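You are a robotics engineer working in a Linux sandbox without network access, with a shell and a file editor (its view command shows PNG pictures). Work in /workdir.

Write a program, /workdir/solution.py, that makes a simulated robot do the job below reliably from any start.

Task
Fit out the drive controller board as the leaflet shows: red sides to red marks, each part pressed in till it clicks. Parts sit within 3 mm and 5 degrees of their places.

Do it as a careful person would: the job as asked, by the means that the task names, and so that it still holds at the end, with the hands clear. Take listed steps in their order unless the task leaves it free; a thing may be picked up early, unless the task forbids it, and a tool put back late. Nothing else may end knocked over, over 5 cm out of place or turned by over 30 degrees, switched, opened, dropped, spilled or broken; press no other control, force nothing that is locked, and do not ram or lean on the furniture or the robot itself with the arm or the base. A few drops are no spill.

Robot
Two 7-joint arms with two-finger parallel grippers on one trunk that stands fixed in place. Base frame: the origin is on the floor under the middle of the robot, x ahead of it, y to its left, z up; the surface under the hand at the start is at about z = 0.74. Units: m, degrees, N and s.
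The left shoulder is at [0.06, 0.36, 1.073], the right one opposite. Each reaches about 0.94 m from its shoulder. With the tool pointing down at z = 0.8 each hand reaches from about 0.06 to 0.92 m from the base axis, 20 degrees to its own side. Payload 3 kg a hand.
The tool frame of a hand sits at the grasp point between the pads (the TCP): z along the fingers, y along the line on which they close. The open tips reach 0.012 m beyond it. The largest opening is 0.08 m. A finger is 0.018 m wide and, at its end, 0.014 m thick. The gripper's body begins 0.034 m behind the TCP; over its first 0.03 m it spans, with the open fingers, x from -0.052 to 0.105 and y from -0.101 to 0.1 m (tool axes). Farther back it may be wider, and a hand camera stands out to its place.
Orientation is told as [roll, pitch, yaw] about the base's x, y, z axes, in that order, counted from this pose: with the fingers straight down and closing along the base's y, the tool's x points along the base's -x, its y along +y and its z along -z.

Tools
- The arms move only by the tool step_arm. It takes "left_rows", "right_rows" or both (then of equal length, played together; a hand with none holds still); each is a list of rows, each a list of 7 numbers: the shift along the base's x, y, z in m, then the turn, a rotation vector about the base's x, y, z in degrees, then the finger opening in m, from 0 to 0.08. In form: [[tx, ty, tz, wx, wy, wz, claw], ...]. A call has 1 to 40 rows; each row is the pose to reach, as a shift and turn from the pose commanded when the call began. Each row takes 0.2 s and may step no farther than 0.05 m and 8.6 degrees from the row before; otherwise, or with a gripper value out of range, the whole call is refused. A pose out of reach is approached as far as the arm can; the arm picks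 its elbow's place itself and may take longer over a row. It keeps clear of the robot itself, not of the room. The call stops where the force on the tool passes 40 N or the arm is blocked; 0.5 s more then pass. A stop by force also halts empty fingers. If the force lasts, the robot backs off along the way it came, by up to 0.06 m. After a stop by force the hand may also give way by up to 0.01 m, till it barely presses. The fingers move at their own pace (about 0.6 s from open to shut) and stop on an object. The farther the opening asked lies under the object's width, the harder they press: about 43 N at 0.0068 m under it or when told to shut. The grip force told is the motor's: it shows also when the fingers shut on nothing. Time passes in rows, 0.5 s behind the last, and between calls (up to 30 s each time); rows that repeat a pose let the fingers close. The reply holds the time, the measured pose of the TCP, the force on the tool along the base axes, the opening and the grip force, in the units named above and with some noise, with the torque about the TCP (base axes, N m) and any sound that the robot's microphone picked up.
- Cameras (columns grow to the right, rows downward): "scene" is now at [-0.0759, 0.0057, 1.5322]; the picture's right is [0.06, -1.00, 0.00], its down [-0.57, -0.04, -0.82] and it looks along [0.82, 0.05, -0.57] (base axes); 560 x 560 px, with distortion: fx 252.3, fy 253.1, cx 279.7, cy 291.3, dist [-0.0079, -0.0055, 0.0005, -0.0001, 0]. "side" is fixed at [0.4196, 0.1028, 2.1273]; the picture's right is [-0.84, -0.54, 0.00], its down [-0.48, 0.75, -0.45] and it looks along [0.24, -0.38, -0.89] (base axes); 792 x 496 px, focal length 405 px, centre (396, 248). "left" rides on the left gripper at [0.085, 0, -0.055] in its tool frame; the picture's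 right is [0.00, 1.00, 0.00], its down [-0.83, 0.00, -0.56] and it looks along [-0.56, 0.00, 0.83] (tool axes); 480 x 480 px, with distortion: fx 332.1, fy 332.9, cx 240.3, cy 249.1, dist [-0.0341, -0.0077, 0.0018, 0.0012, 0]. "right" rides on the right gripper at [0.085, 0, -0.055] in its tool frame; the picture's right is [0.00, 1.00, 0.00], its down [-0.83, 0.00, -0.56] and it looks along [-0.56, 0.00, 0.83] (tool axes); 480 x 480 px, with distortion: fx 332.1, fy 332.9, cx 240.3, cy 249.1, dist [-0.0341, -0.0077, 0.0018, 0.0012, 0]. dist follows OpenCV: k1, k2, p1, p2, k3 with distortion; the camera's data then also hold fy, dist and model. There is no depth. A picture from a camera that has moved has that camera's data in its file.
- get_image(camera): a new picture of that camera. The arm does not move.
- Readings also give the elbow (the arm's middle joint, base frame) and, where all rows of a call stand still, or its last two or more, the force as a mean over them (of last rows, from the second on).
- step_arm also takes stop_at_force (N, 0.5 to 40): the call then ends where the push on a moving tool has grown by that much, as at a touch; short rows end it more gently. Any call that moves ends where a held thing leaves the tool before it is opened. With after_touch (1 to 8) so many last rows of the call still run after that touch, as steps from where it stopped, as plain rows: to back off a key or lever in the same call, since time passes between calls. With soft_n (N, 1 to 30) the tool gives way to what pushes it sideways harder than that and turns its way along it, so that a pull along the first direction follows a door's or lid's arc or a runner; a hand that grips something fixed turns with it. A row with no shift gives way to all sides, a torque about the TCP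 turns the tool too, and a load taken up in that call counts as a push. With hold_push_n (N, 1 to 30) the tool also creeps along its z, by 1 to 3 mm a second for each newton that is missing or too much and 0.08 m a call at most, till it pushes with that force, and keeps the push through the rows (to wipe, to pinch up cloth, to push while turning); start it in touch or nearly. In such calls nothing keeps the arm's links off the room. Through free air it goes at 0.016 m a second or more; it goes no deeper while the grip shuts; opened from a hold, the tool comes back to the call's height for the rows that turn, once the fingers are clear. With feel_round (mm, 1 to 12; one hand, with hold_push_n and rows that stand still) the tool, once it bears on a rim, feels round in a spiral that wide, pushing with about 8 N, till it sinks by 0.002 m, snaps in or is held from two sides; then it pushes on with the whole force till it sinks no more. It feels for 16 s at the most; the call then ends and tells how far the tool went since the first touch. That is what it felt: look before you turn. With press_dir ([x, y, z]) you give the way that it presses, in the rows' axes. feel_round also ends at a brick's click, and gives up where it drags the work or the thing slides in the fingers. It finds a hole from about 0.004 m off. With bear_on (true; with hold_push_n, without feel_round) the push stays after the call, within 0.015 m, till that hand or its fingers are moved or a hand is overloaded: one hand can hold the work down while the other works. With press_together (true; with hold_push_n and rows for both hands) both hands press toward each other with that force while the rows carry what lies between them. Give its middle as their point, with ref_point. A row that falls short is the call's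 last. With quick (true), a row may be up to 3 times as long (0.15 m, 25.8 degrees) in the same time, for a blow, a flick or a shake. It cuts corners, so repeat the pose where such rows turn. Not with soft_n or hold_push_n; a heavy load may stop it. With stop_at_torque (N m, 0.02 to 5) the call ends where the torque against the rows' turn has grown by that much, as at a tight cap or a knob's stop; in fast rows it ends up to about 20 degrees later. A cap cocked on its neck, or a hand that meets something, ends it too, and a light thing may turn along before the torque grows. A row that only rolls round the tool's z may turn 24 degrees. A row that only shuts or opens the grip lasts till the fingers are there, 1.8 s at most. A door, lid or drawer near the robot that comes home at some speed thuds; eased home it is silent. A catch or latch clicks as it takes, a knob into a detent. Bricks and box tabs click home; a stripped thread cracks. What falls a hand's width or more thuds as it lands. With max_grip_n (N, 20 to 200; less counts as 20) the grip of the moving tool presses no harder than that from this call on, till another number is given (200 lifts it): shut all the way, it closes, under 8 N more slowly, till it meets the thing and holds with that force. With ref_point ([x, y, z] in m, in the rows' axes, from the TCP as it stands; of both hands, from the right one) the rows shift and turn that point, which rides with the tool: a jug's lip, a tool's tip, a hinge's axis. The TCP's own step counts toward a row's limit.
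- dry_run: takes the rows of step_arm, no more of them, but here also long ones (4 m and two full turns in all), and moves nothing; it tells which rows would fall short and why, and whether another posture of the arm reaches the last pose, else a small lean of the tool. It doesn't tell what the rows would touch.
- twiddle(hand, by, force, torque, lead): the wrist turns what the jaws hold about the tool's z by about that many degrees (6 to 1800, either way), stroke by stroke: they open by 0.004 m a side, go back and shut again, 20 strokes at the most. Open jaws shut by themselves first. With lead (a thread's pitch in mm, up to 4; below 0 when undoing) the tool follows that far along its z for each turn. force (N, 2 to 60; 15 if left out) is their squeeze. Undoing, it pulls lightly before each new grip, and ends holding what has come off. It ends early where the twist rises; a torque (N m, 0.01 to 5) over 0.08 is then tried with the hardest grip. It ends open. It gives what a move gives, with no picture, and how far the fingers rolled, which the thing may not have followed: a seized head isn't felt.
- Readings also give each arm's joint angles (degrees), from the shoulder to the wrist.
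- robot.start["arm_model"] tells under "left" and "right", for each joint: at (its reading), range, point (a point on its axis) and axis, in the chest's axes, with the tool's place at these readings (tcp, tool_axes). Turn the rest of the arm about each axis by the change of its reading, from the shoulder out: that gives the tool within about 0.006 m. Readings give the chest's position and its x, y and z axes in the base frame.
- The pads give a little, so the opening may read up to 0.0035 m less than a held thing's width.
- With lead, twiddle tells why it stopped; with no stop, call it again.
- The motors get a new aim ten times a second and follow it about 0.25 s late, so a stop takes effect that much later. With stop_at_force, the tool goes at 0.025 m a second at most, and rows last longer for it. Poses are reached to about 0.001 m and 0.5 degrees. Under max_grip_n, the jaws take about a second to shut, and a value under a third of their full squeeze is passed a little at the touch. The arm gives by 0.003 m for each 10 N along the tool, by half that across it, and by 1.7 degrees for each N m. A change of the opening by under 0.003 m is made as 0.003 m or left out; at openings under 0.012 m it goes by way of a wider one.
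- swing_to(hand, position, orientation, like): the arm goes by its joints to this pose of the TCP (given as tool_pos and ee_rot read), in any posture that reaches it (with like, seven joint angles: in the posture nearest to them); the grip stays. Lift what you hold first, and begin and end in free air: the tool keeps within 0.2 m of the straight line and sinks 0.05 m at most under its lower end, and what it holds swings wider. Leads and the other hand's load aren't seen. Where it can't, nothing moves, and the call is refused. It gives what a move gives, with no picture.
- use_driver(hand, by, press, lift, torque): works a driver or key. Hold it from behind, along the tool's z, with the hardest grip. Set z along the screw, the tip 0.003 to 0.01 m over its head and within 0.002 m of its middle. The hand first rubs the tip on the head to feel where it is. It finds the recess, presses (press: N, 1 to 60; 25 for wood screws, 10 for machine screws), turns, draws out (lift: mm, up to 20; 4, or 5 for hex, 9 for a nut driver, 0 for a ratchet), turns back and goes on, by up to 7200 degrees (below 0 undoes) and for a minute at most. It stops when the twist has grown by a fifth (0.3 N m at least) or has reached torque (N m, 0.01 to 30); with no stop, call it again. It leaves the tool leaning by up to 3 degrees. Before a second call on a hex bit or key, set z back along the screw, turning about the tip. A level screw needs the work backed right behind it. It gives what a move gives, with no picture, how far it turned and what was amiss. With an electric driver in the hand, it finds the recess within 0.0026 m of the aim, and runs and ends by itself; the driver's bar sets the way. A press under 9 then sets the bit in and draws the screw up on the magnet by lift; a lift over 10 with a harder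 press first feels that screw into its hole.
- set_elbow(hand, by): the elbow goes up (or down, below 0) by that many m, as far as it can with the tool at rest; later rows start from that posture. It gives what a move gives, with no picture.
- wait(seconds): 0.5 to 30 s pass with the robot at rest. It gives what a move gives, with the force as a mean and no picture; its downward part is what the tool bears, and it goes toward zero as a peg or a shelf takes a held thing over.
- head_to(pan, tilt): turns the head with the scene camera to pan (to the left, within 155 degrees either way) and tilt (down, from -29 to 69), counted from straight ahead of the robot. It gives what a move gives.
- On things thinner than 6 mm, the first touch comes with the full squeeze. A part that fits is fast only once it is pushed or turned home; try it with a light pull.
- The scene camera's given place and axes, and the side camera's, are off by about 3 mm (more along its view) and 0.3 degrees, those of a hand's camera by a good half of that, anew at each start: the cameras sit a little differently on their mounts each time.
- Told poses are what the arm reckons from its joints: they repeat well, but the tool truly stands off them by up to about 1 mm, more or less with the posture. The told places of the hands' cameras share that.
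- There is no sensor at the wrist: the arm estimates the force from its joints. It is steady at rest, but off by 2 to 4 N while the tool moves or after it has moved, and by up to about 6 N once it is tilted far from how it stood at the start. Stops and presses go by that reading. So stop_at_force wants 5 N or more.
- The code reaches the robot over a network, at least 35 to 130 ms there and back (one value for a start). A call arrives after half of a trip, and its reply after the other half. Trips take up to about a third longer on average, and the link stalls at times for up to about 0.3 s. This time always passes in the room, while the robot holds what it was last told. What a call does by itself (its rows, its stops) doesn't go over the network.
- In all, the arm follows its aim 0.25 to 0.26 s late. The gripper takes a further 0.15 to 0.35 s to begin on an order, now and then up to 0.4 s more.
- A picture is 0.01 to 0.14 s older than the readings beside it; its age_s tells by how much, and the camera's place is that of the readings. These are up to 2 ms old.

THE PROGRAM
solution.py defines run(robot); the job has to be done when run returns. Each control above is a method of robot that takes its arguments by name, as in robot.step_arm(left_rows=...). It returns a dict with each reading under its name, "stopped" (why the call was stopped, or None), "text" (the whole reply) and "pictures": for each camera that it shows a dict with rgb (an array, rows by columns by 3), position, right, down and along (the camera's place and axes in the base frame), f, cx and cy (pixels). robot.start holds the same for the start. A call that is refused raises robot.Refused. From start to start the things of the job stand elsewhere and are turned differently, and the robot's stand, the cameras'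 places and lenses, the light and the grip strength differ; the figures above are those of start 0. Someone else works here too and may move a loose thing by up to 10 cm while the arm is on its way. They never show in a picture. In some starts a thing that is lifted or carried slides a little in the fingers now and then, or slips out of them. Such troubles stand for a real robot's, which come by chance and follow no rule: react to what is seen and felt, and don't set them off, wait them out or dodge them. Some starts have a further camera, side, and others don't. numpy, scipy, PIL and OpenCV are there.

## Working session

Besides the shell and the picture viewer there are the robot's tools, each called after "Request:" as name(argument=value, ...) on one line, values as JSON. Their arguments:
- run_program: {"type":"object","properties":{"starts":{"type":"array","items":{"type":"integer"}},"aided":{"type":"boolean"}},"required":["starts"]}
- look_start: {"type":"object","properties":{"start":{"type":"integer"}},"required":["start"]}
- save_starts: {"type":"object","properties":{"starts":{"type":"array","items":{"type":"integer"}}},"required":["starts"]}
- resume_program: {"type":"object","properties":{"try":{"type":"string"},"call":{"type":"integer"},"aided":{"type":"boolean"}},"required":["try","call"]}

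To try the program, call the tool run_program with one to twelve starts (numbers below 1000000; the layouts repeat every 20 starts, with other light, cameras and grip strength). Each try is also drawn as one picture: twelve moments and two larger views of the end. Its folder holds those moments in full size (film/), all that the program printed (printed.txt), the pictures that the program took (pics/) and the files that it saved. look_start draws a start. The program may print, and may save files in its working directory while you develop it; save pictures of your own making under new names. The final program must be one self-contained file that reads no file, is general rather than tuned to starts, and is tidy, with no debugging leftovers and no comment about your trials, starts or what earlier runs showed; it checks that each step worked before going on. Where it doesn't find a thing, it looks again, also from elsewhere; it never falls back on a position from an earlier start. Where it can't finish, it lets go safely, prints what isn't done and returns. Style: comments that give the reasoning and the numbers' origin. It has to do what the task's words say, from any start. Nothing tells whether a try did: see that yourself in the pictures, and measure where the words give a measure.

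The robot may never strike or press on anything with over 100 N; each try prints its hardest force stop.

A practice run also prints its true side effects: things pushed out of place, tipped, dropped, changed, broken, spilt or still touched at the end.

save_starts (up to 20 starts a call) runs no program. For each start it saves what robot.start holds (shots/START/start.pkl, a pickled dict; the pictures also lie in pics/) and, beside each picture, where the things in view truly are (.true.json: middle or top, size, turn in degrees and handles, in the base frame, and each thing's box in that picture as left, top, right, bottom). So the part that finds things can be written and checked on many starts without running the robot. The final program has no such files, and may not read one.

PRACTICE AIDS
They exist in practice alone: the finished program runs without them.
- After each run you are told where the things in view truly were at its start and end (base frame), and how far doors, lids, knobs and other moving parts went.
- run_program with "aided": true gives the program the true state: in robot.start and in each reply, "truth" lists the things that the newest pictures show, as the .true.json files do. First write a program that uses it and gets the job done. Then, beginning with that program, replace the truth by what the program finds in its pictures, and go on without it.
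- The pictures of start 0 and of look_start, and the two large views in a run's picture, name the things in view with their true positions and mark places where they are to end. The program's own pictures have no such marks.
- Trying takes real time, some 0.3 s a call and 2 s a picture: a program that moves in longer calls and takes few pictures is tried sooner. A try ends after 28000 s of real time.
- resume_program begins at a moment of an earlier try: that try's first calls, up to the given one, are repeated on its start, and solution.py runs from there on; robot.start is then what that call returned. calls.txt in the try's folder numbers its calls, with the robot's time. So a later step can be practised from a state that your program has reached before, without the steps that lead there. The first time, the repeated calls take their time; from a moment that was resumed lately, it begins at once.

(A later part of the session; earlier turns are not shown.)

```bash
cd /workdir && cat src/c_arm.py src/d_job.py src/z_dev.py
```

```text
# ------------------------------------------------------------------ the arms

TOOL_DOWN = np.diag([-1., 1, -1, 1])
TIP = 12.        # the fingertips lie this far beyond the TCP
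WRIST = 207.     # and the wrist this far behind it (arm model)
REACH = 788.     # of the wrist from the shoulder, on the level; the arm is straight at about 806
SLANT = .17


def hand_pose(position, yaw=0.):
    return frame((0, 0, yaw), position) @ TOOL_DOWN


def raised(pose, by):
    return shifted(z=by) @ pose


def at_height(pose, z):
    return raised(pose, z - pose[2, 3])


class Arm:
    """One arm with its gripper and camera. It keeps track of the commanded pose, as rows count from it."""

    def __init__(self, robot, side):
        self.robot, self.side, self.reply = robot, side, robot.start
        self.aim, self.opening = self.tool, min(self.gap, 80)
        self.outward = 1 if side == 'left' else -1
        self.shoulder = np.array([60., 360. * self.outward])
        self.mount = None

    def read(self, name):
        return np.array(self.reply[f'{self.side}_{name}'], float)

    @property
    def tool(self):
        turn = Rotation.from_euler('xyz', self.read('ee_rot'), degrees=True).as_rotvec(degrees=True)
        return frame(turn, self.read('tool_pos') * 1000) @ TOOL_DOWN

    @property
    def gap(self):
        return float(self.read('finger_gap')) * 1000

    @property
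    def load(self):
        return float(self.read('contact_force')[2])

    def reaches(self, pose):
        return norm(apply(pose, (0, 0, -WRIST))[:2] - self.shoulder) <= REACH

    def look(self):
        picture = self.robot.get_image(camera=self.side)['pictures'][self.side]
        if self.mount is None:
            told = shifted(*np.array(picture['position']) * 1000)
            axes = np.array([picture['right'], picture['down'], picture['along']]).T
            told[:3, :3] = Rotation.from_matrix(axes).as_matrix()
            self.mount = inv(self.tool) @ told
        return View(picture, self.tool, self.mount, self.gap)

    def move(self, *goals, opening=None, step=40., rest=1, pressing=False, **options):
        """Goes through these poses and tells whether it got there."""
        if opening is not None:
            self.opening = float(np.clip(opening, 0, 80))
        # Turns are counted from the hanging hand, so that the wrist never goes the long way round.
        ends = [np.r_[turn_of(pose @ TOOL_DOWN), pose[:3, 3]] for pose in (self.aim, *goals)]
        path = []
        for a, b in zip(ends, ends[1:]):
            count = int(np.ceil(max(norm(b[:3] - a[:3]) / 7, norm(b[3:] - a[3:]) / step, 1)))
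            path += [frame(row[:3], row[3:]) @ TOOL_DOWN for row in np.linspace(a, b, count + 1)[1:]]
        path += path[-1:] * rest
        for first in range(0, len(path), 24):  # 24 rows of 7 degrees stay under half a turn
            poses = path[first:first + 24]
            rows = [[*(pose[:3, 3] - self.aim[:3, 3]) / 1000, *turn_of(pose @ inv(self.aim)), self.opening / 1000]
                    for pose in poses]
            self.reply = self.robot.step_arm(**{f'{self.side}_rows': np.array(rows).tolist()}, **options)
            self.aim = poses[-1]
            # A stop, or a pose out of reach, leaves the command where the hand is.
            if self.reply['stopped'] or not pressing and norm(self.tool[:3, 3] - self.aim[:3, 3]) > 2.5:
                self.aim = self.tool
                return False
        return True

    def grip(self, opening):
        """Moves only the fingers, and gives them time to get there."""
        self.move(self.aim, opening=opening, rest=3, pressing=True)

    def land(self, goal, point, within):
        """Comes down to a pose so that a point of the tool frame is within so many mm of its place.

        Every approach ends about 0.3 mm off at random, and friction swallows small corrections.
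        So the approach is repeated, less the mean error so far, till one of them ends well.
        """
        spot, bias = apply(goal, point), np.zeros(6)
        for count in range(1, 11):
            aim = shifted(*-bias[3:]) @ turned(goal, -bias[:3], spot)
            if not self.move(raised(aim, 8), aim, step=4):
                break
            error = np.r_[turn_of(self.tool @ inv(goal)), apply(self.tool, point) - spot]
            if norm(error[3:5]) < within * (1 + count / 12) and norm(error[:3]) < .7:
                break
            bias += error / (count + .4)

    def push(self, line, by):
        """Lowers the command along the upright through the pose line; tells whether a click was heard.

        Held back by the work, the arm springs: 2 N for each mm that the command runs ahead. It also
        tries to straighten, which would shove the board, so the command slants toward the shoulder.
        """
        z = self.aim[2, 3] - by
        ahead = self.tool[2, 3] - z if self.load > 4 else 0
        inward = (self.shoulder - line[:2, 3]) / norm(self.shoulder - line[:2, 3])
        self.move(shifted(*inward * SLANT * max(ahead, 0)) @ at_height(line, z), step=1.5, rest=2, pressing=True)
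        return 'snap' in self.reply['text'] or 'click' in self.reply['text']

    def relax(self):
        """Takes the push off without lifting."""
        self.move(self.tool, step=4, pressing=True)


# ------------------------------------------------------------------ the job

BENCH = 745.     # the task gives the bench's height as about 0.74 m
BARE_SPOT = (92, -52, 0)  # where the board has nothing but print


class Setback(Exception):
    """Something went otherwise than planned; the step starts again with a look."""


def seat_pose(board, step, above=0.):
    """Pose of a step's part with its foot so far over the socket's mouth."""
    kind, _, x, y = step
    return board @ shifted(x, y, kind.rim + above)


def grip_pose(kind, lean=0.):
    """The tool's pose in the part's frame. The hand may lean back toward its camera, for more reach."""
    lowest = 9 * np.sin(np.radians(lean))  # a leaning fingertip dips by half its width
    pads = TIP - 5                          # the middle of the pads' hold, beyond the TCP
    return shifted(kind.grip_x, 0, kind.tips + 5 + lowest) @ frame((lean, 0, 0)) @ hand_pose((0, 0, pads), 90)


class Fitter:
    def __init__(self, robot):
        self.arms = [Arm(robot, side) for side in ('right', 'left')]
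        self.active = None
        self.board = None
        self.done = []
        self.spots = []  # (view, point, likeness by kind) of things seen beside the board
        self.stations = [(side * 215, ahead, 0) for ahead in (50, -60) for side in (1, -1)]

    # ---- moving about

    def level(self, height):
        return (BENCH + 20 if self.board is None else self.board[2, 3]) + height

    def clearance(self):
        """Height over the board that just clears all that stands on it or on the mat."""
        tops = [kind.rim - kind.depth + kind.shape.bounds[1, 2] for kind, *_ in self.done]
        return max([KNOB.rim, *tops]) + 6

    def use(self, arm):
        """Only one hand works over the mat at a time; the other waits at its own side."""
        if arm is not self.active:
            for other in self.arms:
                if other is not arm:
                    self.park(other)
            self.active = arm

    def park(self, arm):
        self.travel(arm, hand_pose((500, 360 * arm.outward, self.level(200))))

    def travel(self, arm, goal, hanging=TIP, **options):
        """Rises clear of everything, goes across and comes down; hanging is what is under the TCP."""
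        z = max(self.level(self.clearance() + hanging), min(arm.aim[2, 3], goal[2, 3]))
        way = [at_height(pose, z) for pose in (arm.aim, goal) if pose[2, 3] < z - 1]
        return arm.move(*way, goal, **options)

    def look_at(self, arm, point, height, yaw=0.):
        """A picture with this point near its middle, taken with the TCP so far over the board."""
        self.use(arm)
        back = .75 * (height + 55) - 85
        goal = frame((0, 0, yaw), (*point[:2], self.level(height))) @ hand_pose((-back, 0, 0))
        out = goal[:2, 3] - arm.shoulder
        goal[:2, 3] = arm.shoulder + out * min(1, REACH / norm(out))
        self.travel(arm, goal, opening=80)
        return arm.look()

    # ---- the board and the cameras

    def fitted(self):
        return [(step[0].shape, seat_pose(self.board, step, -step[0].depth)) for step in self.done]

    def find_board(self, arm=None):
        for x, y, height in ((680, -40, 230), (680, -240, 230), (680, 200, 230), (480, 0, 260)):
            looker = arm or self.arms[y > 0]
            view = self.look_at(looker, (x, y), height)
            z = self.level(0)
            score, pose = match(view, BOARD, [frame((0, 0, yaw), (x, y, z)) for yaw in range(0, 360, 8)], 190, 3.5)
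            score, pose = match(view, BOARD, [pose @ frame((0, 0, yaw)) for yaw in range(-6, 7, 2)], 12, 2)
            others = [(step[0].shape, seat_pose(pose, step, -step[0].depth)) for step in self.done]
            pose, support = fit(BOARD, [view], pose, (1, 1, 5, 10, 10, 10), reach=6, others=others)
            if support > .6:
                self.board = pose
                return
        raise Setback('the board is not to be seen')

    def feel_board(self, arm):
        """Touches the bare board with shut fingers and returns the point touched."""
        spot = apply(self.board, BARE_SPOT)
        self.travel(arm, hand_pose(spot + (0, 0, TIP + 12)), opening=0)
        arm.move(hand_pose(spot + (0, 0, TIP - 10)), step=4, stop_at_force=6)
        if not arm.reply['stopped']:
            raise Setback('the board was not felt')
        arm.push(arm.aim, 2)
        touched = apply(arm.tool, (0, 0, TIP))
        arm.move(raised(arm.tool, 30))
        return touched

    def calibrate(self, arm):
        """Finds where the camera really sits on the hand, as its told place is some mm off.

        The board has to come out the same from all sides, and at the height where it is felt.
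        """
        views, poses = [], []
        for yaw in (0, -80, 80):
            view = self.look_at(arm, self.board[:3, 3], 115, yaw)
            pose = match(view, BOARD, [self.board], 14, 1.5)[1]
            pose, support = fit(BOARD, [view], pose, (1, 1, 5, 10, 10, 10), reach=8)
            if support < .6 or norm(pose[:2, 3] - self.board[:2, 3]) > 14:
                raise Setback('the board has moved')
            views.append(view)
            poses.append(pose)
        touched = self.feel_board(arm)
        marks = np.array([(x, y, 0.) for x in (-60, 60) for y in (-50, 50)])

        def misfit(x):
            change, board = frame(x[:3], x[3:6]), poses[0] @ frame(x[6:9], x[9:])
            seen = [apply(view.camera @ change @ inv(view.camera) @ pose, marks) for view, pose in zip(views, poses)]
            return np.r_[(np.array(seen) - apply(board, marks)).ravel() / .4,
                         apply(inv(board), touched)[2] / .1, x[:6] / (.3, .3, .3, 3, 3, 4)]

        solution = least_squares(misfit, np.zeros(12))
        if np.abs(solution.fun).max() > 3:
            raise Setback('the pictures of the board disagree')
        arm.mount = arm.mount @ frame(solution.x[:3], solution.x[3:6])
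        self.board = poses[0] @ frame(solution.x[6:9], solution.x[9:])

    # ---- finding the parts

    def survey(self, point):
        """Takes a picture about this point and notes where something small stands out off the board."""
        view = self.look_at(self.arms[int(point[1] > 0)], point, 130)
        points = plane_grid(view.eye[:2] - (20, 220), view.eye[:2] + (340, 220), self.level(MAT + 12), 1.5)
        seen = cv2.GaussianBlur(view.sample(view.project(points)), (0, 0), 1)
        around = cv2.medianBlur(np.clip(seen / 1.5 + 128, 0, 255).astype(np.uint8), 37)
        strange = cv2.GaussianBlur(norm(seen - (around - 128.) * 1.5, axis=2), (0, 0), 3)
        strange[~view.shows(points) | self.over_board(points)] = 0
        self.spots = [entry for entry in self.spots if not view.shows(entry[1][None])[0]]
        for _ in range(30):
            if strange.max() > 12:
                spot = points[np.unravel_index(strange.argmax(), strange.shape)]
                strange[norm(points - spot, axis=2) < 22] = 0
                self.spots.append((view, spot, {}))

    def over_board(self, points):
        return (np.abs(apply(inv(self.board), points))[..., :2] < (125, 83)).all(-1)

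    def recognise(self, kind, view, spot):
        """How much what stands at this spot looks like such a part: (correlation, pose)."""
        place = (*spot[:2], self.level(MAT + kind.raised))
        poses = [frame((0, 0, yaw), place) for yaw in np.arange(0, kind.period, 20)]
        score, pose = match(view, kind.shape, poses, 22, 1.4, pad=kind.pad)
        if score > .55:
            poses = [pose @ frame((0, 0, yaw)) for yaw in (-10, -5, 0, 5, 10)]
            score, pose = match(view, kind.shape, poses, 4, 1, pad=kind.pad)
        return 0 if self.over_board(pose[:3, 3]) else score, pose

    def sightings(self, kind):
        """Yields places where such a part was seen, looking about further as they run out."""
        for _ in range(len(self.stations) + 1):
            while True:
                for view, spot, likeness in self.spots:
                    if kind not in likeness:
                        likeness[kind] = self.recognise(kind, view, spot)
                score, pose = max((entry[2][kind] for entry in self.spots), key=lambda e: e[0], default=(0, None))
                if score < .75:
                    break
                self.spots = [entry for entry in self.spots if norm((entry[2][kind][1] - pose)[:2, 3]) > 6]
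                yield pose
            self.stations.append(self.stations.pop(0))
            self.survey(apply(self.board, self.stations[-1]))

    # ---- picking up

    def plan_grip(self, step, pose):
        """The arm, and the grip with the least lean, that reach both the part and its socket."""
        kind = step[0]
        for lean in range(0, 21, 4):
            for arm in sorted(self.arms, key=lambda arm: norm(arm.shoulder - pose[:2, 3])):
                grip = grip_pose(kind, lean)
                if arm.reaches(pose @ grip) and arm.reaches(seat_pose(self.board, step) @ grip):
                    return arm, grip
        raise Setback('it is out of reach')

    def pick(self, step):
        """Picks up a part for this step; returns the arm and the part's pose in its tool frame."""
        kind = step[0]
        for pose in self.sightings(kind):
            off = yaw_of(pose) - yaw_of(self.board)
            pose = pose @ frame((0, 0, wrap(off, kind.period) - off))
            arm, grip = self.plan_grip(step, pose)
            self.use(arm)
            self.travel(arm, raised(pose @ grip, 55), opening=max(kind.width + 24, 50))
            above = arm.look()
            turns = (0,) if kind.period < 10 else range(-8, 9, 4)
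            score, pose = match(above, kind.shape, [pose @ frame((0, 0, yaw)) for yaw in turns], 14, .7, pad=kind.pad)
            pads = [(kind.pad, pose)] if kind.pad else []
            sigma = (2 if kind.pad else .2, .2, 5 if kind.period > 10 else .01, 3, 3, .4)
            prior = pose
            pose, support = fit(kind.shape, [above], prior, sigma, others=pads)
            if score > .65 and support > .45:
                break
        else:
            raise Setback('it is not to be seen')
        goal = frame((0, 0, yaw_of(pose)), pose[:3, 3]) @ grip
        arm.move(raised(goal, 26), opening=kind.width + 8, rest=2)
        if not arm.move(goal, step=5, stop_at_force=10):
            raise Setback('the fingers met something')
        beside = arm.look()
        pose, support = fit(kind.shape, [above, beside], prior, sigma, start=pose, reach=3, others=pads)
        arm.grip(0)
        if not kind.width - 3 < arm.gap < kind.width + 2.5:
            arm.grip(kind.width + 8)
            raise Setback('the grip missed')
        # The pads square the part and draw it to their middle; only its lean and place along them remain.
        tool = inv(pose) @ arm.tool
        square = frame((turn_of(tool @ inv(grip_pose(kind)))[0], 0, 0), (kind.grip_x, *tool[1:3, 3]))
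        arm.move(raised(arm.aim, 14), step=7, rest=0)
        return arm, inv(square @ hand_pose((0, 0, 0), 90))

    # ---- setting in

    def check_hold(self, arm, kind):
        if arm.gap < kind.width - 3:
            raise Setback('it slipped out')

    def measure(self, arm, step, held):
        """Measures the board and the held part in one picture; returns the part's pose in the tool frame."""
        kind = step[0]
        view = arm.look()
        others = [*self.fitted(), (kind.shape, view.tool @ held)]
        start = match(view, BOARD, [self.board], 6, 1.2)[1]
        board, support = fit(BOARD, [view], self.board, (.15, .15, 1, 3, 3, .6), start, 5, others)
        if support < .5:
            raise Setback('the board has moved')
        self.board = board
        held, support = fit(kind.shape, [view], held, (1, .5, .5, .5, .5, .25), others=[(BOARD, board)],
                            ground='board', in_hand=True)
        return held

    def insert(self, arm, step, held):
        """Starts the part in its socket and pushes as far as the grip allows; tells whether it clicked."""
        kind = step[0]
        hanging = -(seat_pose(self.board, step) - seat_pose(self.board, step) @ inv(held))[2, 3]
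        self.travel(arm, seat_pose(self.board, step, self.clearance() - kind.rim) @ inv(held), hanging, rest=0)
        self.check_hold(arm, kind)
        for nudge in ((0, 0), (0, 0), (0, .7), (0, -.7), (.7, 0), (-.7, 0)):
            arm.move(seat_pose(self.board, step, 5) @ inv(held), step=5, stop_at_force=8)
            self.check_hold(arm, kind)
            held = self.measure(arm, step, held)
            arm.land(seat_pose(self.board, step, 1.5) @ shifted(*nudge) @ inv(held), held[:3, 3], .25)
            self.check_hold(arm, kind)
            line, idle = arm.aim, arm.load

            def depth():
                return -(inv(seat_pose(self.board, step)) @ arm.tool @ held)[2, 3]

            clicked = arm.push(line, 7.5)
            while not clicked and arm.load - idle < (12 if depth() < kind.lead / 2 else 30) \
                    and depth() < min(kind.room - .8, kind.depth + 1.5) and not arm.reply['stopped']:
                clicked = arm.push(line, 4)
            entered = clicked or depth() > kind.lead + 1
            arm.relax()
            if entered:
                break
        else:
            raise Setback('it does not go in')
        arm.grip(kind.width + 3.5)
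        arm.move(raised(arm.aim, kind.shape.bounds[1, 2] - kind.tips + 8), step=8, rest=0)
        return clicked, grip_lean(held)

    def press(self, arm, step, lean):
        """Presses a started part home with the shut fingertips; tells whether it clicked."""
        kind = step[0]
        x, top = kind.press_at
        home = seat_pose(self.board, step, -kind.depth) @ shifted(x, 0, top) @ frame((lean, 0, 0)) @ hand_pose((0, 0, TIP), 90)
        arm.move(raised(home, kind.depth + 8), step=8)
        arm.grip(0)
        arm.land(raised(home, kind.depth + 1), (0, 0, TIP), .6)
        line, idle, clicked = arm.aim, arm.load, False
        while not clicked and arm.load - idle < 34 and not arm.reply['stopped'] and arm.tool[2, 3] > home[2, 3] - 3:
            clicked = arm.push(line, 4)
        arm.move(raised(home, 20), step=8, rest=0)
        return clicked

    def inspect(self, arm, step):
        """How the part stands against its seat: its pose in the frame of that seat, or None."""
        kind = step[0]
        view = self.look_at(arm, seat_pose(self.board, step)[:3, 3], 70)
        seat = seat_pose(self.board, step, -kind.depth)
        self.board = fit(BOARD, [view], self.board, (.15, .15, 1, 3, 3, .6), reach=5,
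                         others=[*self.fitted(), (kind.shape, seat)])[0]
        seat = seat_pose(self.board, step, -kind.depth)
        pose, support = fit(kind.shape, [view], seat, (1, 2, 2, 1, 1, .1), reach=5, others=[(BOARD, self.board)], ground='board')
        return inv(seat) @ pose if support > .4 else None

    def do(self, step):
        arm, held = self.pick(step)
        clicked, lean = self.insert(arm, step, held)
        if not clicked:
            clicked = self.press(arm, step, lean)
        self.inspect(arm, step)
        if not clicked:
            print('NO CLICK')
        self.done.append(step)


def grip_lean(held):
    return turn_of(inv(held) @ inv(hand_pose((0, 0, 0), 90)))[0]


def run(robot):
    fitter = Fitter(robot)
    fitter.find_board()
    for arm in fitter.arms[::-1]:
        fitter.calibrate(arm)
    for step in STEPS:
        for attempt in range(2):
            try:
                fitter.do(step)
                break
            except Setback as setback:
                print(step[1], 'SETBACK', setback)
                arm = fitter.active
                arm.look()
                where = arm.tool[:3, 3]
                arm.move(raised(arm.aim, 40))
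                if arm.gap > 2 and arm.opening == 0:
                    fitter.travel(arm, hand_pose((620, 250 * arm.outward, fitter.level(12))))
                    arm.grip(80)
                for yaw in (0, -70, 70):
                    fitter.look_at(arm, where, 95, yaw)
                if 'slipped' in str(setback):
                    break
    for arm in fitter.arms:
        fitter.park(arm)


# ================= DEV TAIL =================
import pickle as _pk, time as _time, sys as _sys, traceback as _tb
np.set_printoptions(suppress=True,linewidth=250,precision=2)
_V=[]; _F=[]; _out=open('trace.txt','w'); _ctx={'step':'','calls':0}
def _t(*a): print(*a,file=_out); _out.flush()
def _vec(T): return np.r_[turn_of(T),T[:3,3]]
_NAMES={id(s[0].shape):s[0].name for s in STEPS}; _NAMES[id(BOARD)]='BOARD'
def _caller(n=2):
    f=_sys._getframe(n); o=[]
    while f and len(o)<2:
        if not f.f_code.co_name.startswith(('_','<')): o.append(f.f_code.co_name)
        f=f.f_back
    return '<'.join(o)
class _R:
    def __init__(s,r): s._r=r; s.start=r.start; s.Refused=r.Refused
    def __getattr__(s,n):
        f=getattr(s._r,n)
        def g(**k):
            _ctx['calls']+=1; r=f(**k); _ctx['last']=r; return r
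        return g
_look=Arm.look
def _look2(s):
    v=_look(s); r=_ctx['last']; p=r['pictures'][s.side]; v.n=len(_V)
    _V.append(dict(pic={k:(cv2.imencode('.png',x)[1] if k=='rgb' else x) for k,x in p.items()},tool=v.tool,mount=s.mount,gap=s.gap,hand=s.side,step=_ctx['step'],tag=_caller(),truth=r.get('truth'),call=_ctx['calls']))
    _t('  #%d look %d'%(_ctx['calls'],v.n),_caller()); return v
Arm.look=_look2
_move=Arm.move
def _move2(s,*g,**k):
    ok=_move(s,*g,**k); r=s.reply
    ex=[x for x in r['text'].split('\n') if not x.startswith(('time_s','left_','right_','left joints','right joints','chest','head ','stops so far'))]
    _t('  #%d t%.0f %s %s pos'%(_ctx['calls'],r['time_s'],s.side[0],_caller()),s.tool[:3,3],'d',s.tool[:3,3]-g[-1][:3,3],r[s.side+'_ee_rot'],'F',r[s.side+'_contact_force'],'gap %.1f'%s.gap,'' if ok else 'NOT THERE',ex or '')

    return ok
Arm.move=_move2
_fit=fit
def fit(shape,views,prior,sigma,*a,**k):
    pose,su=_fit(shape,views,prior,sigma,*a,**k); n=_NAMES.get(id(shape),'?')
    _F.append(dict(name=n,views=[v.n for v in views],prior=prior,pose=pose,support=su,in_hand=k.get('in_hand',False),tag=_caller(),step=_ctx['step']))
    _t('  FIT',n,_caller(),[v.n for v in views],'d',_vec(inv(prior)@pose),'sup %.2f'%su,'at',pose[:3,3]); return pose,su
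_match=match
def match(view,shape,*a,**k):
    r=_match(view,shape,*a,**k)
    if 'recognise' not in _caller(): _t('  MATCH',_NAMES.get(id(shape),'?'),_caller(),'%.2f'%r[0],_vec(r[1]))
    return r
_survey=Fitter.survey
def _survey2(s,*a,**k):
    t=_time.time(); _survey(s,*a,**k); _t('  SURVEY %.0fs'%(_time.time()-t),len(s.spots))
Fitter.survey=_survey2
_sight=Fitter.sightings
def _sight2(s,kind):
    for p in _sight(s,kind):
        _t('  SIGHT',kind.name,_vec(p)); yield p
Fitter.sightings=_sight2
_do=Fitter.do
_STATES={}
def _do2(s,step):
    _ctx['step']=step[1]; _t('=====',step[1],'#%d'%_ctx['calls'])
    _STATES[_ctx['calls']]=dict(board=s.board,done=[STEPS.index(x) for x in s.done],mounts=[a.mount for a in s.arms],aims=[a.aim for a in s.arms])
    return _do(s,step)
Fitter.do=_do2
_run=run
def run(robot):
    t=_time.time()
    try: _run(_R(robot))
    except Exception: _tb.print_exc(file=_sys.stdout)
    _pk.dump(dict(views=_V,fits=_F,states=_STATES),open('log.pkl','wb')); print('real %.0f s'%(_time.time()-t))
```

```bash
cd /workdir && for f in new drops loc exp_drop which pushes exp_tilt; do echo "--- $f"; cat dev/$f.py; done; ls runs runs/010_start10 | head -70
```

```text
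--- new
# loader for logs of runs >= 007
import sys,pickle,time; sys.path.insert(0,'/workdir/dev')
import numpy as np
np.set_printoptions(suppress=True,linewidth=200,precision=2)
exec(''.join(open('/workdir/src/'+f).read() for f in sorted(__import__('os').listdir('/workdir/src')) if f[0]!='z' and f.endswith('.py')))
from view import sheet
def log(run):
    L=pickle.load(open(f'/workdir/runs/{run}/log.pkl','rb')); V=[]
    for i,d in enumerate(L['views']):
        p=dict(d['pic']); p['rgb']=cv2.imdecode(p['rgb'],1)
        v=View(p,d['tool'],d['mount'],d['gap']); v.rgb=p['rgb']; v.n=i
        for k in ('tag','hand','truth','step','call','gap'): setattr(v,k,d[k])
        V.append(v)
    return V,L['fits'],L['states']
def vec(T): return np.r_[turn_of(T),T[:3,3]]
def crop(view,point,n=66,scale=3,marks=()):
    c=view.project(np.array(point,float)); M=np.array([[scale,0,(n-c[0])*scale],[0,scale,(n-c[1])*scale]])
    im=cv2.warpAffine(view.rgb,M,(2*n*scale,2*n*scale),flags=cv2.INTER_CUBIC)
    for px,col in marks:
        for q in px@M[:,:2].T+M[:,2]: cv2.circle(im,(int(round(q[0])),int(round(q[1]))),0,col,-1)
    return im[::-1,::-1].copy()
def over(view,shape,pose,others=(),ground='mat',scale=3,n=66):
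    P=visible_edges(view,shape,pose,others,ground)[0]
    return crop(view,apply(pose,shape.middle),n,scale,[(view.project(apply(pose,P)),(255,255,0))])
KINDS={k.name:k for k,*_ in STEPS}
--- drops
exec(open('/workdir/dev/new.py').read())
import re,os
def drops(runs=('010_start5','010_start9','010_start12','010_start13','010_start15','010_start17')):
    for run in runs:
        V,F,S=log(run); s=None
        for l in open(f'/workdir/runs/{run}/trace.txt'):
            if l.startswith('====='): s,c=l[6:].split(' #'); c=int(c)
            if '!DROP' in l:
                at=np.array([float(x) for x in l.split('[')[1].split(']')[0].split()])
                vs=[v for v in V if v.step==s and v.tag.startswith('look_at') and 'survey' not in v.tag and 'inspect' not in v.tag][-3:]
                step=[x for x in STEPS if x[1]==s][0]; key=step[0].name.split()
                T={}
                for v in vs:
                    for t in v.truth:
                        if all(w in t['name'] for w in key) and 'centre' in t and 'foam' not in t['name']: T[tuple(t['centre'])]=t
                yield dict(run=run,step=step,at=at,views=vs,state=S[c],truth=list(T.values()))
if __name__=='__main__':
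    D=list(drops())
    for i,d in enumerate(D):
        print(i,d['run'][9:],d['step'][1],d['at'][:2].round(),[(list(np.round(np.array(t['centre'])*1000).astype(int).tolist()),t['tilt']) for t in sorted(d['truth'],key=lambda t:norm(np.array(t['centre'][:2])*1000-d['at'][:2]))[:1]])
--- loc
import sys
_N=__name__; __name__='x'
exec(open('/workdir/dev/drops.py').read())
try: D=pickle.load(open('/tmp/drops.pkl','rb')); D=None
except Exception: pass
D=list(drops()); __name__=_N
def setup(d):
    st=d['state']; b=st['board']; fitted=[(STEPS[i][0].shape,seat_pose(b,STEPS[i],-STEPS[i][0].depth)) for i in st['done']]
    b2,su=fit(BOARD,d['views'],b,(.15,.15,1,3,3,.6),reach=5,others=fitted)
    if su>.5: b=b2
    fitted=[(STEPS[i][0].shape,seat_pose(b,STEPS[i],-STEPS[i][0].depth)) for i in st['done']]
    return Relief(b,fitted)
SE={}
def one(i):
    d=D[i]; k=d['step'][0]; t0=time.time()
    b=setup(d); ev=[Evidence(v,b.things) for v in d['views']]
    t1=time.time()
    if k not in SE: SE[k]=Search(k)
    t2=time.time()
    R=SE[k].run(ev,d['at'],b)
    return R,ev,b,(t1-t0,t2-t1,time.time()-t2)
def show(i,R,T):
    d=D[i]; k=d['step'][0]; out=[]
    for sc,su,p,*r in R[:3]:
        m=apply(p,k.shape.middle); tilt=np.degrees(np.arccos(np.clip(p[2,2],-1,1)))
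        t=min(d['truth'],key=lambda t:norm(np.array(t['centre'])*1000-m),default=None); e=norm(np.array(t['centre'])*1000-m) if t else 99
        out.append('%.2f/%.2f %s'%(sc,su,('OK%.1f,%d/%d'%(e,tilt,t['tilt']) if e<2.5 and abs(tilt-t['tilt'])<8 else 'BAD%.0f,%d/%d'%(e,tilt,t['tilt'])) if e<15 else '?%s,%d'%(m.round().astype(int).tolist(),tilt)))
    print(i,d['step'][1],'%.0fs'%sum(T),' | '.join(out),flush=True)

def job(i):
    R,ev,b,T=one(i); return i,R,T
def many(idx):
    import multiprocessing as mp; out={}
    cv2.setNumThreads(1)
    idx=sorted(idx,key=lambda i:D[i]['step'][0].name)
    with mp.get_context('fork').Pool(2) as p:
        for i,R,T in p.imap(job,idx,2): out[i]=R; show(i,R,T)
    pickle.dump(out,open('/tmp/loc.pkl','wb')); return out
def panel(i,R,k=0,at=None,n=50,scale=2.5):
    d=D[i]; kind=d['step'][0]; ims=[]
    for v in d['views']:
        p=R[k][2]; P=visible_edges(v,kind.shape,p,(),'purple')[0]
        ims.append(crop(v,apply(p,kind.shape.middle) if at is None else at,n,3,[(v.project(apply(p,P)),(255,255,0))] if len(P) else []))
    return ims
--- exp_drop
_STARTS={0: [0.498, 0.177, 1.002, 0.538, -0.232, 1.01], 1: [0.627, 0.215, 1.042, 0.527, -0.292, 1.064], 2: [0.672, 0.16, 1.085, 0.557, -0.262, 1.052], 3: [0.535, 0.17, 0.997, 0.62, -0.284, 1.074], 4: [0.615, 0.158, 1.017, 0.477, -0.289, 1.059], 5: [0.526, 0.211, 1.073, 0.458, -0.264, 1.098], 6: [0.477, 0.199, 1.007, 0.614, -0.246, 1.074], 7: [0.561, 0.177, 1.043, 0.57, -0.277, 1.03], 8: [0.602, 0.168, 1.008, 0.54, -0.345, 1.069], 9: [0.603, 0.164, 1.042, 0.539, -0.296, 1.063], 10: [0.62, 0.228, 1.061, 0.611, -0.293, 1.065], 11: [0.513, 0.142, 1.101, 0.443, -0.271, 1.095], 12: [0.569, 0.243, 1.041, 0.343, -0.67, 1.002], 13: [0.496, 0.144, 1.086, 0.61, -0.274, 1.0], 14: [0.631, 0.273, 1.078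, 0.46, -0.241, 1.078], 15: [0.515, 0.154, 1.079, 0.553, -0.351, 1.069], 16: [0.658, 0.216, 1.023, 0.503, -0.259, 1.01], 17: [0.62, 0.161, 1.018, 0.572, -0.27, 1.037], 18: [0.637, 0.234, 1.083, 0.562, -0.372, 1.064], 19: [0.529, 0.219, 1.075, 0.549, -0.234, 1.01]}
def _which(robot):
    p=np.r_[robot.start['left_tool_pos'],robot.start['right_tool_pos']]
    return min(_STARTS,key=lambda i:norm(p-_STARTS[i]))
_normal=_run
def _insert_feel(self,arm,step,held):
    kind=step[0]
    hanging = -(seat_pose(self.board, step) - seat_pose(self.board, step) @ inv(held))[2, 3]
    self.travel(arm, seat_pose(self.board, step, self.clearance() - kind.rim) @ inv(held), hanging, rest=0)
    self.check_hold(arm, kind)
    arm.move(seat_pose(self.board, step, 4) @ inv(held), step=5, stop_at_force=8)
    self.check_hold(arm, kind)
    held = self.measure(arm, step, held)
    a=_rng.uniform(0,6.28); off=_rng.choice([0,.6,1.,1.])*np.array([np.cos(a),np.sin(a)])
    arm.land(seat_pose(self.board, step, 1) @ shifted(*off)@ inv(held), held[:3, 3], 9)
    self.check_hold(arm, kind)
    rel=lambda: _vec(inv(seat_pose(self.board, step)) @ arm.tool @ held)
    before=rel(); t=arm.reply['time_s']
    arm.move(arm.aim,rest=1,pressing=True,hold_push_n=14 if kind.room<10 else 28,feel_round=2,press_dir=[0,0,-1])
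    clicked='snap' in arm.reply['text']
    _t('  !FEEL',before[3:],'->',rel(),'%.0fs'%(arm.reply['time_s']-t),clicked,arm.reply['stopped'],arm.read('contact_force'))
    self.check_hold(arm, kind)
    arm.relax()
    if rel()[5]>-2.2: 
        return _insert0(self,arm,step,held)
    arm.grip(kind.width + 3.5)
    arm.move(raised(arm.aim, kind.shape.bounds[1, 2] - kind.tips + 8), step=8, rest=0)
    return clicked, grip_lean(held)
_insert0=Fitter.insert
def _run(robot):
    global _rng
    n=_which(robot); _rng=np.random.default_rng(n); print('start',n)
    if n in (11,14): Fitter.insert=_insert_feel
    K={5:0,9:0,12:5,13:5,15:9,17:12}
    if n not in K: return _normal(robot)
    f=Fitter(robot); f.find_board()
    for arm in f.arms[::-1]: f.calibrate(arm)
    for i,step in enumerate(STEPS):
        try:
            if i<K[n]: f.do(step); continue
            _ctx['step']=step[1]; _t('=====',step[1],'#%d'%_ctx['calls'])
            _STATES[_ctx['calls']]=dict(board=f.board,done=[STEPS.index(x) for x in f.done],mounts=[a.mount for a in f.arms])
            arm,held=f.pick(step); kind=step[0]
            top=seat_pose(f.board,step,f.clearance()-kind.rim)@inv(held)
            a=at_height(arm.aim,top[2,3]); u=_rng.uniform(.15,1.2)
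            if u<1:
                mid=top.copy(); mid[:3,3]=a[:3,3]+u*(top[:3,3]-a[:3,3]); 
                back=a[:3,3]-top[:3,3]; back*=min(1,45/norm(back)/u,) *u
                pre=shifted(*back)@mid
                arm.move(a,pre,rest=0)
                end=shifted(*-back*.5)@mid
                arm.move(pre,mid,end,opening=kind.width+10,step=30,rest=2)
            else:
                arm.move(a,top); arm.move(seat_pose(f.board,step,_rng.uniform(3,12))@shifted(*_rng.normal(0,.5,2))@inv(held),step=5,stop_at_force=8); mid=arm.aim
                arm.grip(kind.width+5)
            _t('  !DROP u %.2f'%u,mid[:3,3])
            arm.move(raised(arm.aim,30))
            for yaw in (0,-70,70): f.look_at(arm,mid[:3,3],95,yaw)
        except Setback as e:
            print(step[1],'SETBACK',e); arm=f.active; w=arm.tool[:3,3]; arm.move(raised(arm.aim,40))
            if arm.gap>2 and arm.opening==0:
                f.travel(arm, hand_pose((620, 250 * arm.outward, f.level(12)))); arm.grip(80)
            for yaw in (0,-70,70): f.look_at(arm,w,95,yaw)
    for arm in f.arms: f.park(arm)
--- which
_STARTS={0: [0.498, 0.177, 1.002, 0.538, -0.232, 1.01], 1: [0.627, 0.215, 1.042, 0.527, -0.292, 1.064], 2: [0.672, 0.16, 1.085, 0.557, -0.262, 1.052], 3: [0.535, 0.17, 0.997, 0.62, -0.284, 1.074], 4: [0.615, 0.158, 1.017, 0.477, -0.289, 1.059], 5: [0.526, 0.211, 1.073, 0.458, -0.264, 1.098], 6: [0.477, 0.199, 1.007, 0.614, -0.246, 1.074], 7: [0.561, 0.177, 1.043, 0.57, -0.277, 1.03], 8: [0.602, 0.168, 1.008, 0.54, -0.345, 1.069], 9: [0.603, 0.164, 1.042, 0.539, -0.296, 1.063], 10: [0.62, 0.228, 1.061, 0.611, -0.293, 1.065], 11: [0.513, 0.142, 1.101, 0.443, -0.271, 1.095], 12: [0.569, 0.243, 1.041, 0.343, -0.67, 1.002], 13: [0.496, 0.144, 1.086, 0.61, -0.274, 1.0], 14: [0.631, 0.273, 1.078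, 0.46, -0.241, 1.078], 15: [0.515, 0.154, 1.079, 0.553, -0.351, 1.069], 16: [0.658, 0.216, 1.023, 0.503, -0.259, 1.01], 17: [0.62, 0.161, 1.018, 0.572, -0.27, 1.037], 18: [0.637, 0.234, 1.083, 0.562, -0.372, 1.064], 19: [0.529, 0.219, 1.075, 0.549, -0.234, 1.01]}
def _which(robot):
    p=np.r_[robot.start['left_tool_pos'],robot.start['right_tool_pos']]
    return min(_STARTS,key=lambda i:norm(p-_STARTS[i]))
--- pushes
import re,sys
z0=None
for l in open(f'/workdir/runs/{sys.argv[1]}/trace.txt'):
    l=l.rstrip()
    if l.startswith('====='): print('\n'+l[6:],end=' '); z0=None
    if l.startswith('  !'): print(l[2:],end=' ')
    m=re.match(r'\s+#(\d+) t\d+ \w (\S+) pos \[(.*?)\] d \[(.*?)\] \[(.*?)\] F \[(.*?)\] gap (\S+)(.*)',l)
    if m:
        p=[float(x) for x in m[3].split()]; F=[float(x) for x in m[6].split(',')]
        if m[2].startswith('land'): print('L',end=''); z0=p
        if m[2].startswith('grip<pick') or m[2].startswith('grip<take'): print('gap',m[7],end=' ')
        if m[2].startswith('push') and z0: print(' %s%.1f:%.0f%s'%('P' if 'press' in m[2] else '',z0[2]-p[2],F[2],'*(%.0f,%.0f)'%(F[0],F[1]) if 'snap' in m[8] else ''),end='')
        if m[2].startswith('relax'): print(' | ',end='')
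print()
--- exp_tilt
def _run(robot):
    f=Fitter(robot); R,L=f.arms
    f.board=frame((0,0,-90),(692,-55,768))
    f.use(R)
    # profile pictures: right hand horizontal? first vertical, seen from the left camera
    R.move(hand_pose((560,-130,900)),opening=20)
    for yaw,tilt,p in ((-90,45,(560,130,930)),):
        L.move(frame((0,0,yaw),p)@frame((0,-tilt,0))@TOOL_DOWN,opening=80); L.look()
        _V[-1]['other']=R.tool
        R.move(hand_pose((560,-130,900),0),opening=0); L.look(); _V[-1]['other']=R.tool
        R.move(hand_pose((560,-160,900),80),opening=20); L.look(); _V[-1]['other']=R.tool
    f.park(L)
    def touch(x,y,lean,gap=20):
        P=lambda z: frame((0,-lean,0),(x,y,z))@TOOL_DOWN
        R.move(P(860),opening=gap); R.move(P(830))
        ok=R.move(P(740),step=5,stop_at_force=6)
        R.push(R.aim,2)
        print('lean',lean,'gap',gap,'tcp',R.tool[:3,3],R.reply['right_ee_rot'],'F',R.reply['right_contact_force'],'T',R.reply['right_ft_torque'],R.reply['right_joint angles'])
        R.look()
        R.move(P(860))
    touch(540,-250,0); touch(625,-280,0)
    for lean in (20,30,40): touch(630,-280,lean)
    for lean in (-30,-45,-55,-65,-75): touch(520,-280,lean)
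    f.park(R)
runs:
002_start1
003_start0
004_start16
005_start16
006_start0
006_start12
006_start13
006_start15
006_start5
006_start9
007_start16
008_start1
008_start2
008_start3
008_start4
009_start0
010_start10
010_start11
010_start12
010_start13
010_start14
010_start15
010_start17
010_start5
010_start6
010_start7
010_start8
010_start9

runs/010_start10:
calls.txt
film
film.png
log.pkl
pics
printed.txt
solution.py
trace.txt
```

View /workdir/start0/pics/000_scene.png

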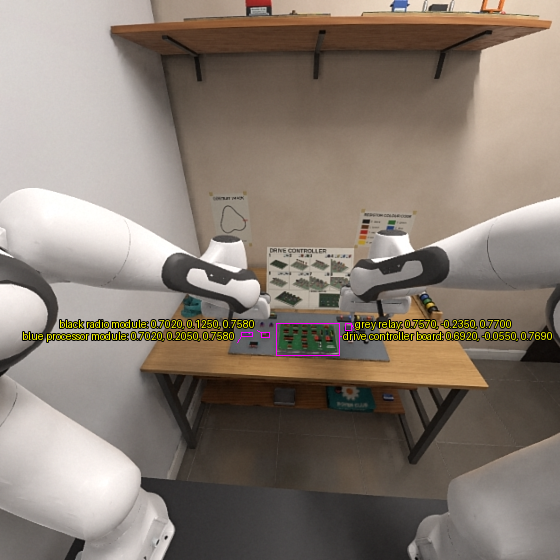

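View /workdir/runs/010_start6/film.png

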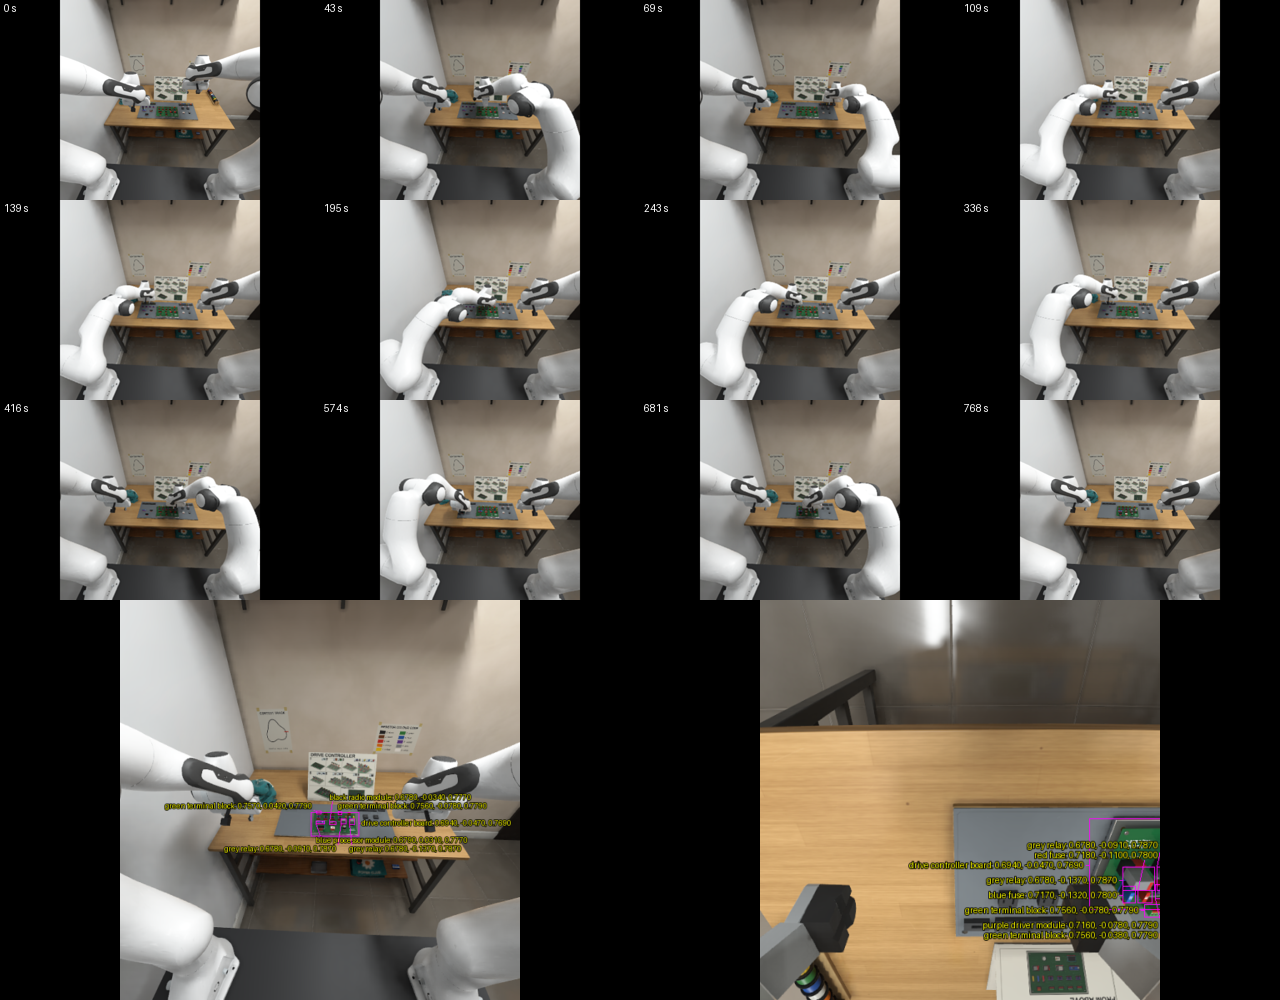

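```bash
cd /workdir && for r in 010_start6 010_start7 010_start8 010_start10; do echo "##### $r"; python dev/pushes.py $r; done
```

```text
##### 010_start6

PACK #25 gap 15.3 L 7.4:-1 7.7:7 7.8:11 8.8:16*(-1,-2) | 
MOTOR 1 #47 gap 20.4 LLLLL 7.2:0 8.2:6 8.5:12 9.7:16*(-1,2) | 
MOTOR 2 #74 gap 20.4 LLLL 6.8:1 7.1:9 7.2:12 7.2:19 8.3:23*(-2,2) | 
MOTOR 3 #98 gap 20.4 LLL 8.0:0 8.4:6 8.5:11 8.7:17 9.4:20*(1,0) | 
MOTOR 4 #121 gap 20.4 L 6.4:0 7.7:6 7.8:11 7.9:16 8.9:20*(0,3) | 
DRIVE 1 #142 gap 8.2 L 1.8:12 2.3:14 4.2:20 7.0:20*(-5,3) | 
DRIVE 2 #162 gap 8.2 LLLL 2.2:9 2.7:15 4.0:18 4.6:24 8.0:24*(-3,2) | 
DRIVE 3 #186 gap 8.2 LLLLL 2.5:10 2.9:15 3.0:21 4.8:24 8.6:2*(-1,1) | 
DRIVE 4 #211 gap 8.2 LL 2.1:9 2.4:13 4.2:17 4.7:22 8.1:24*(-2,3) | 
10 A #233 gap 4.3 L 2.8:10 3.3:16 7.9:16*(0,0) | 
15 A #253 gap 4.3 L 2.9:7 3.4:14 8.2:12*(2,-0) | 
20 A #272 gap 4.3 LLL 3.5:8 3.7:14 6.4:15 8.6:18*(-3,-1) | 
RADIO #294 gap 32.8 LLLL 3.3:10 3.7:14 4.0:21 5.5:24 8.5:25*(-2,4) | 
PROCESSOR #319 gap 44.4 LLLLLLL 3.3:10 4.7:13 7.7:14*(-1,1) | 
DISPLAY #344 gap 39.1 LLLLL 2.1:12 2.9:15 4.0:21 6.8:22*(-1,1) | 
GYRO #376 gap 20.7 L 2.6:9 2.9:16 4.9:20 | LL P4.1:-0 P5.3:5 P6.0:11 P6.4:16 P9.3:20*(-2,-4)
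RELAY 1 #406 gap 22.3 L 2.8:9 4.8:13 5.7:18 9.5:18*(0,-2) | 
RELAY 2 #426 gap 22.3 LLLL 4.3:7 5.3:12 6.4:18 8.9:18 10.5:23*(-1,-4) | 
SPEED #450 gap 19.0 LLLL 8.2:0 12.1:-1 12.4:5 12.5:12 12.6:20 13.0:27 15.1:31*(-1,-4) | 
##### 010_start7

PACK #25 gap 15.2 LLLLL 7.1:3 7.5:7 7.6:13 8.9:18*(-3,-1) | 
MOTOR 1 #51 gap 20.2 LL 7.0:0 7.9:5 8.0:11 8.1:17 8.2:23 9.4:27*(-1,1) | 
MOTOR 2 #77 gap 20.2 LL 7.2:0 7.7:5 7.8:11 8.9:14*(2,0) | 
MOTOR 3 #98 gap 20.2 LLL 7.9:2 8.2:7 8.3:15 8.4:19 9.4:23*(-0,4) | 
MOTOR 4 #121 gap 20.2 LLLL 7.6:-1 7.7:4 7.9:10 8.0:15 8.1:19 8.4:25 9.2:30*(-6,5) | 
DRIVE 1 #147 gap 7.8 LL 2.8:10 3.2:15 4.9:18 7.8:20*(-1,1) | 
DRIVE 2 #168 gap 7.8 LL 2.7:10 3.2:15 5.0:18 7.8:20*(-3,3) | 
DRIVE 3 #189 gap 7.8 LLL 2.3:10 2.7:15 4.9:19 8.0:19*(-2,2) | 
DRIVE 4 #211 gap 8.0 LLL 3.0:9 3.5:13 7.7:11*(2,-0) | 
10 A #232 gap 4.1 LLL 3.3:8 3.3:15 3.4:22 3.5:28 10.6:22*(-3,1) | 
15 A #256 gap 4.1 LL 3.4:10 5.5:14 8.3:16*(0,0) | 
20 A #276 gap 4.1 LLLLLL 3.3:9 3.5:16 3.8:21 8.6:20*(-2,-0) | 
RADIO #301 gap 32.7 LLLL 1.6:16 | L 3.2:10 3.4:15 | LL 0.9:12 2.4:17 5.5:18*(-4,1) | 
PROCESSOR #336 gap 44.4 LLLL 2.9:10 3.1:14 7.3:15*(1,-1) | 
DISPLAY #358 gap 38.6 LL 2.4:11 3.0:17 6.0:18 7.4:23*(-5,4) | 
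GYRO #387 gap 20.7 L 2.4:11 2.9:18 5.3:22 | L P3.6:2 P5.7:7 P6.2:10 P7.3:16 P8.0:22*(-5,-5)
RELAY 1 #416 gap 22.3 LLLLL 4.3:7 5.4:12 6.3:16 7.3:22 10.9:23*(-2,0) | 
RELAY 2 #441 gap 22.3 LLLL 3.9:10 4.9:14 5.4:20 8.3:21 10.8:24*(-4,-1) | 
SPEED #465 gap 18.9 LLLL 7.8:2 11.8:2 12.4:7 13.4:13*(-1,-1) | 
##### 010_start8

PACK #25 gap 15.2 LLLLLL 8.0:0 8.4:6 8.7:12 9.7:16*(-2,-2) | 
MOTOR 1 #52 gap 20.4 LL 1.1:12 1.4:18 | LL 1.6:12 1.6:17 | LL 1.3:10 1.3:13 | LLLLL 7.2:0 7.5:7 7.7:12 8.4:17*(-1,0) | 
MOTOR 2 #100 gap 20.4 LLL 7.0:2 7.2:7 7.3:13 7.5:18 8.8:24*(-6,5) | 
MOTOR 3 #123 gap 20.0 LL 0.4:11 0.4:16 | LLLLL 1.4:11 1.4:14 | LL 1.1:10 1.1:15 | LLL 6.9:2 7.0:7 7.1:12 7.3:17 8.1:22*(-4,0) | 
MOTOR 4 #170 gap 20.4 LL 6.3:3 6.9:6 7.0:11 7.0:17 7.1:23 7.3:28 8.6:33*(-10,8) | 
DRIVE 1 #194 gap 8.0 L 2.5:10 4.5:12 7.3:13*(0,2) | 
DRIVE 2 #213 gap 8.0 LL 2.6:8 3.5:12 4.5:16 5.4:22 8.3:22*(-3,3) | 
DRIVE 3 #235 gap 8.0 LL 2.0:8 2.3:14 4.3:16 7.7:16*(-3,0) | 
DRIVE 4 #256 gap 8.0 LL 3.2:7 3.2:11 4.9:15 8.5:16*(0,-0) | 
10 A #277 gap 4.2 LLLL 4.5:4 5.0:10 8.8:10*(1,-1) | 
15 A #300 gap 4.2 L 3.7:7 4.9:12 8.6:12*(-1,-2) | 
20 A #319 gap 4.2 LLL 3.3:8 5.5:11 8.3:13*(0,-2) | 
RADIO #340 gap 32.8 LLLL 1.6:10 1.7:16 | LLLL 2.5:7 3.0:13 3.3:17 4.9:22 7.7:24*(-4,2) | 
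PROCESSOR #374 gap 44.4 L 2.8:6 3.8:10 4.8:15 8.1:17*(2,2) | 
DISPLAY #394 gap 38.8 LL 2.8:8 3.8:13 6.8:15*(-4,0) | 
GYRO #414 gap 20.6 LLL 3.7:7 5.0:12 | L P3.0:1 P4.4:8 P5.0:12 P7.8:13*(1,-2)
RELAY 1 #443 gap 22.4 LL 3.9:6 4.6:12 5.4:17 8.1:19 10.7:23*(-2,-3) | 
RELAY 2 #465 gap 22.2 L 3.7:6 5.0:12 5.1:18 8.2:19 10.8:22*(-2,-2) | 
SPEED #486 gap 19.0 LLL 7.5:0 11.6:1 12.0:6 12.1:14 12.3:21 13.3:26*(-2,-4) | 
##### 010_start10

PACK #25 gap 15.3 
MOTOR 1 #43 gap 20.4 L 7.1:1 8.4:6 8.6:11 8.8:18 9.0:23 9.8:26*(-3,1) | 
MOTOR 2 #68 gap 20.3 LL 7.9:0 8.1:6 8.2:11 8.4:16 8.4:22 9.5:26*(-5,3) | 
MOTOR 3 #91 gap 20.4 LLLLL 7.3:1 7.8:6 7.9:11 8.0:17 8.1:22 9.3:26*(-3,3) | 
MOTOR 4 #117 gap 20.3 LL 7.6:0 7.9:4 8.0:9 8.1:15 8.3:20 9.1:25*(-3,4) | 
DRIVE 1 #140 gap 8.0 LL 2.1:10 2.4:16 3.0:21 7.8:18*(1,-1) | 
DRIVE 2 #161 gap 8.0 L 3.3:9 3.4:14 7.7:14*(-1,-1) | 
DRIVE 3 #180 gap 8.0 LL 3.0:8 3.4:13 5.0:17 7.9:19*(-2,-1) | 
DRIVE 4 #201 gap 8.0 LLLLL 2.6:9 4.1:12 7.3:13*(4,-3) | 
10 A #224 gap 4.2 LLLLL 2.9:6 2.9:13 3.5:20 8.4:16*(-2,-1) | 
15 A #249 gap 4.2 LL 3.4:7 4.8:12 5.7:17 9.0:19*(-3,-2) | 
20 A #270 gap 4.2 LL 2.9:10 6.8:9*(0,-1) | 
RADIO #289 gap 32.8 L 2.4:11 2.7:14 2.9:21 6.2:22*(-4,1) | 
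PROCESSOR #310 gap 44.2 LLL 3.0:11 3.4:15 7.7:16*(-4,1) | 
DISPLAY #339 gap 38.6 LLL 2.6:11 2.7:17 2.7:24 2.8:31 3.1:36 | 
DISPLAY #370 
GYRO #393 gap 20.9 
GYRO #413 gap 20.7 
RELAY 1 #439 gap 22.3 
RELAY 1 #459 gap 22.3 
RELAY 2 #479 
RELAY 2 #502 
SPEED #525 gap 19.0 
SPEED #545 gap 20.7 
```

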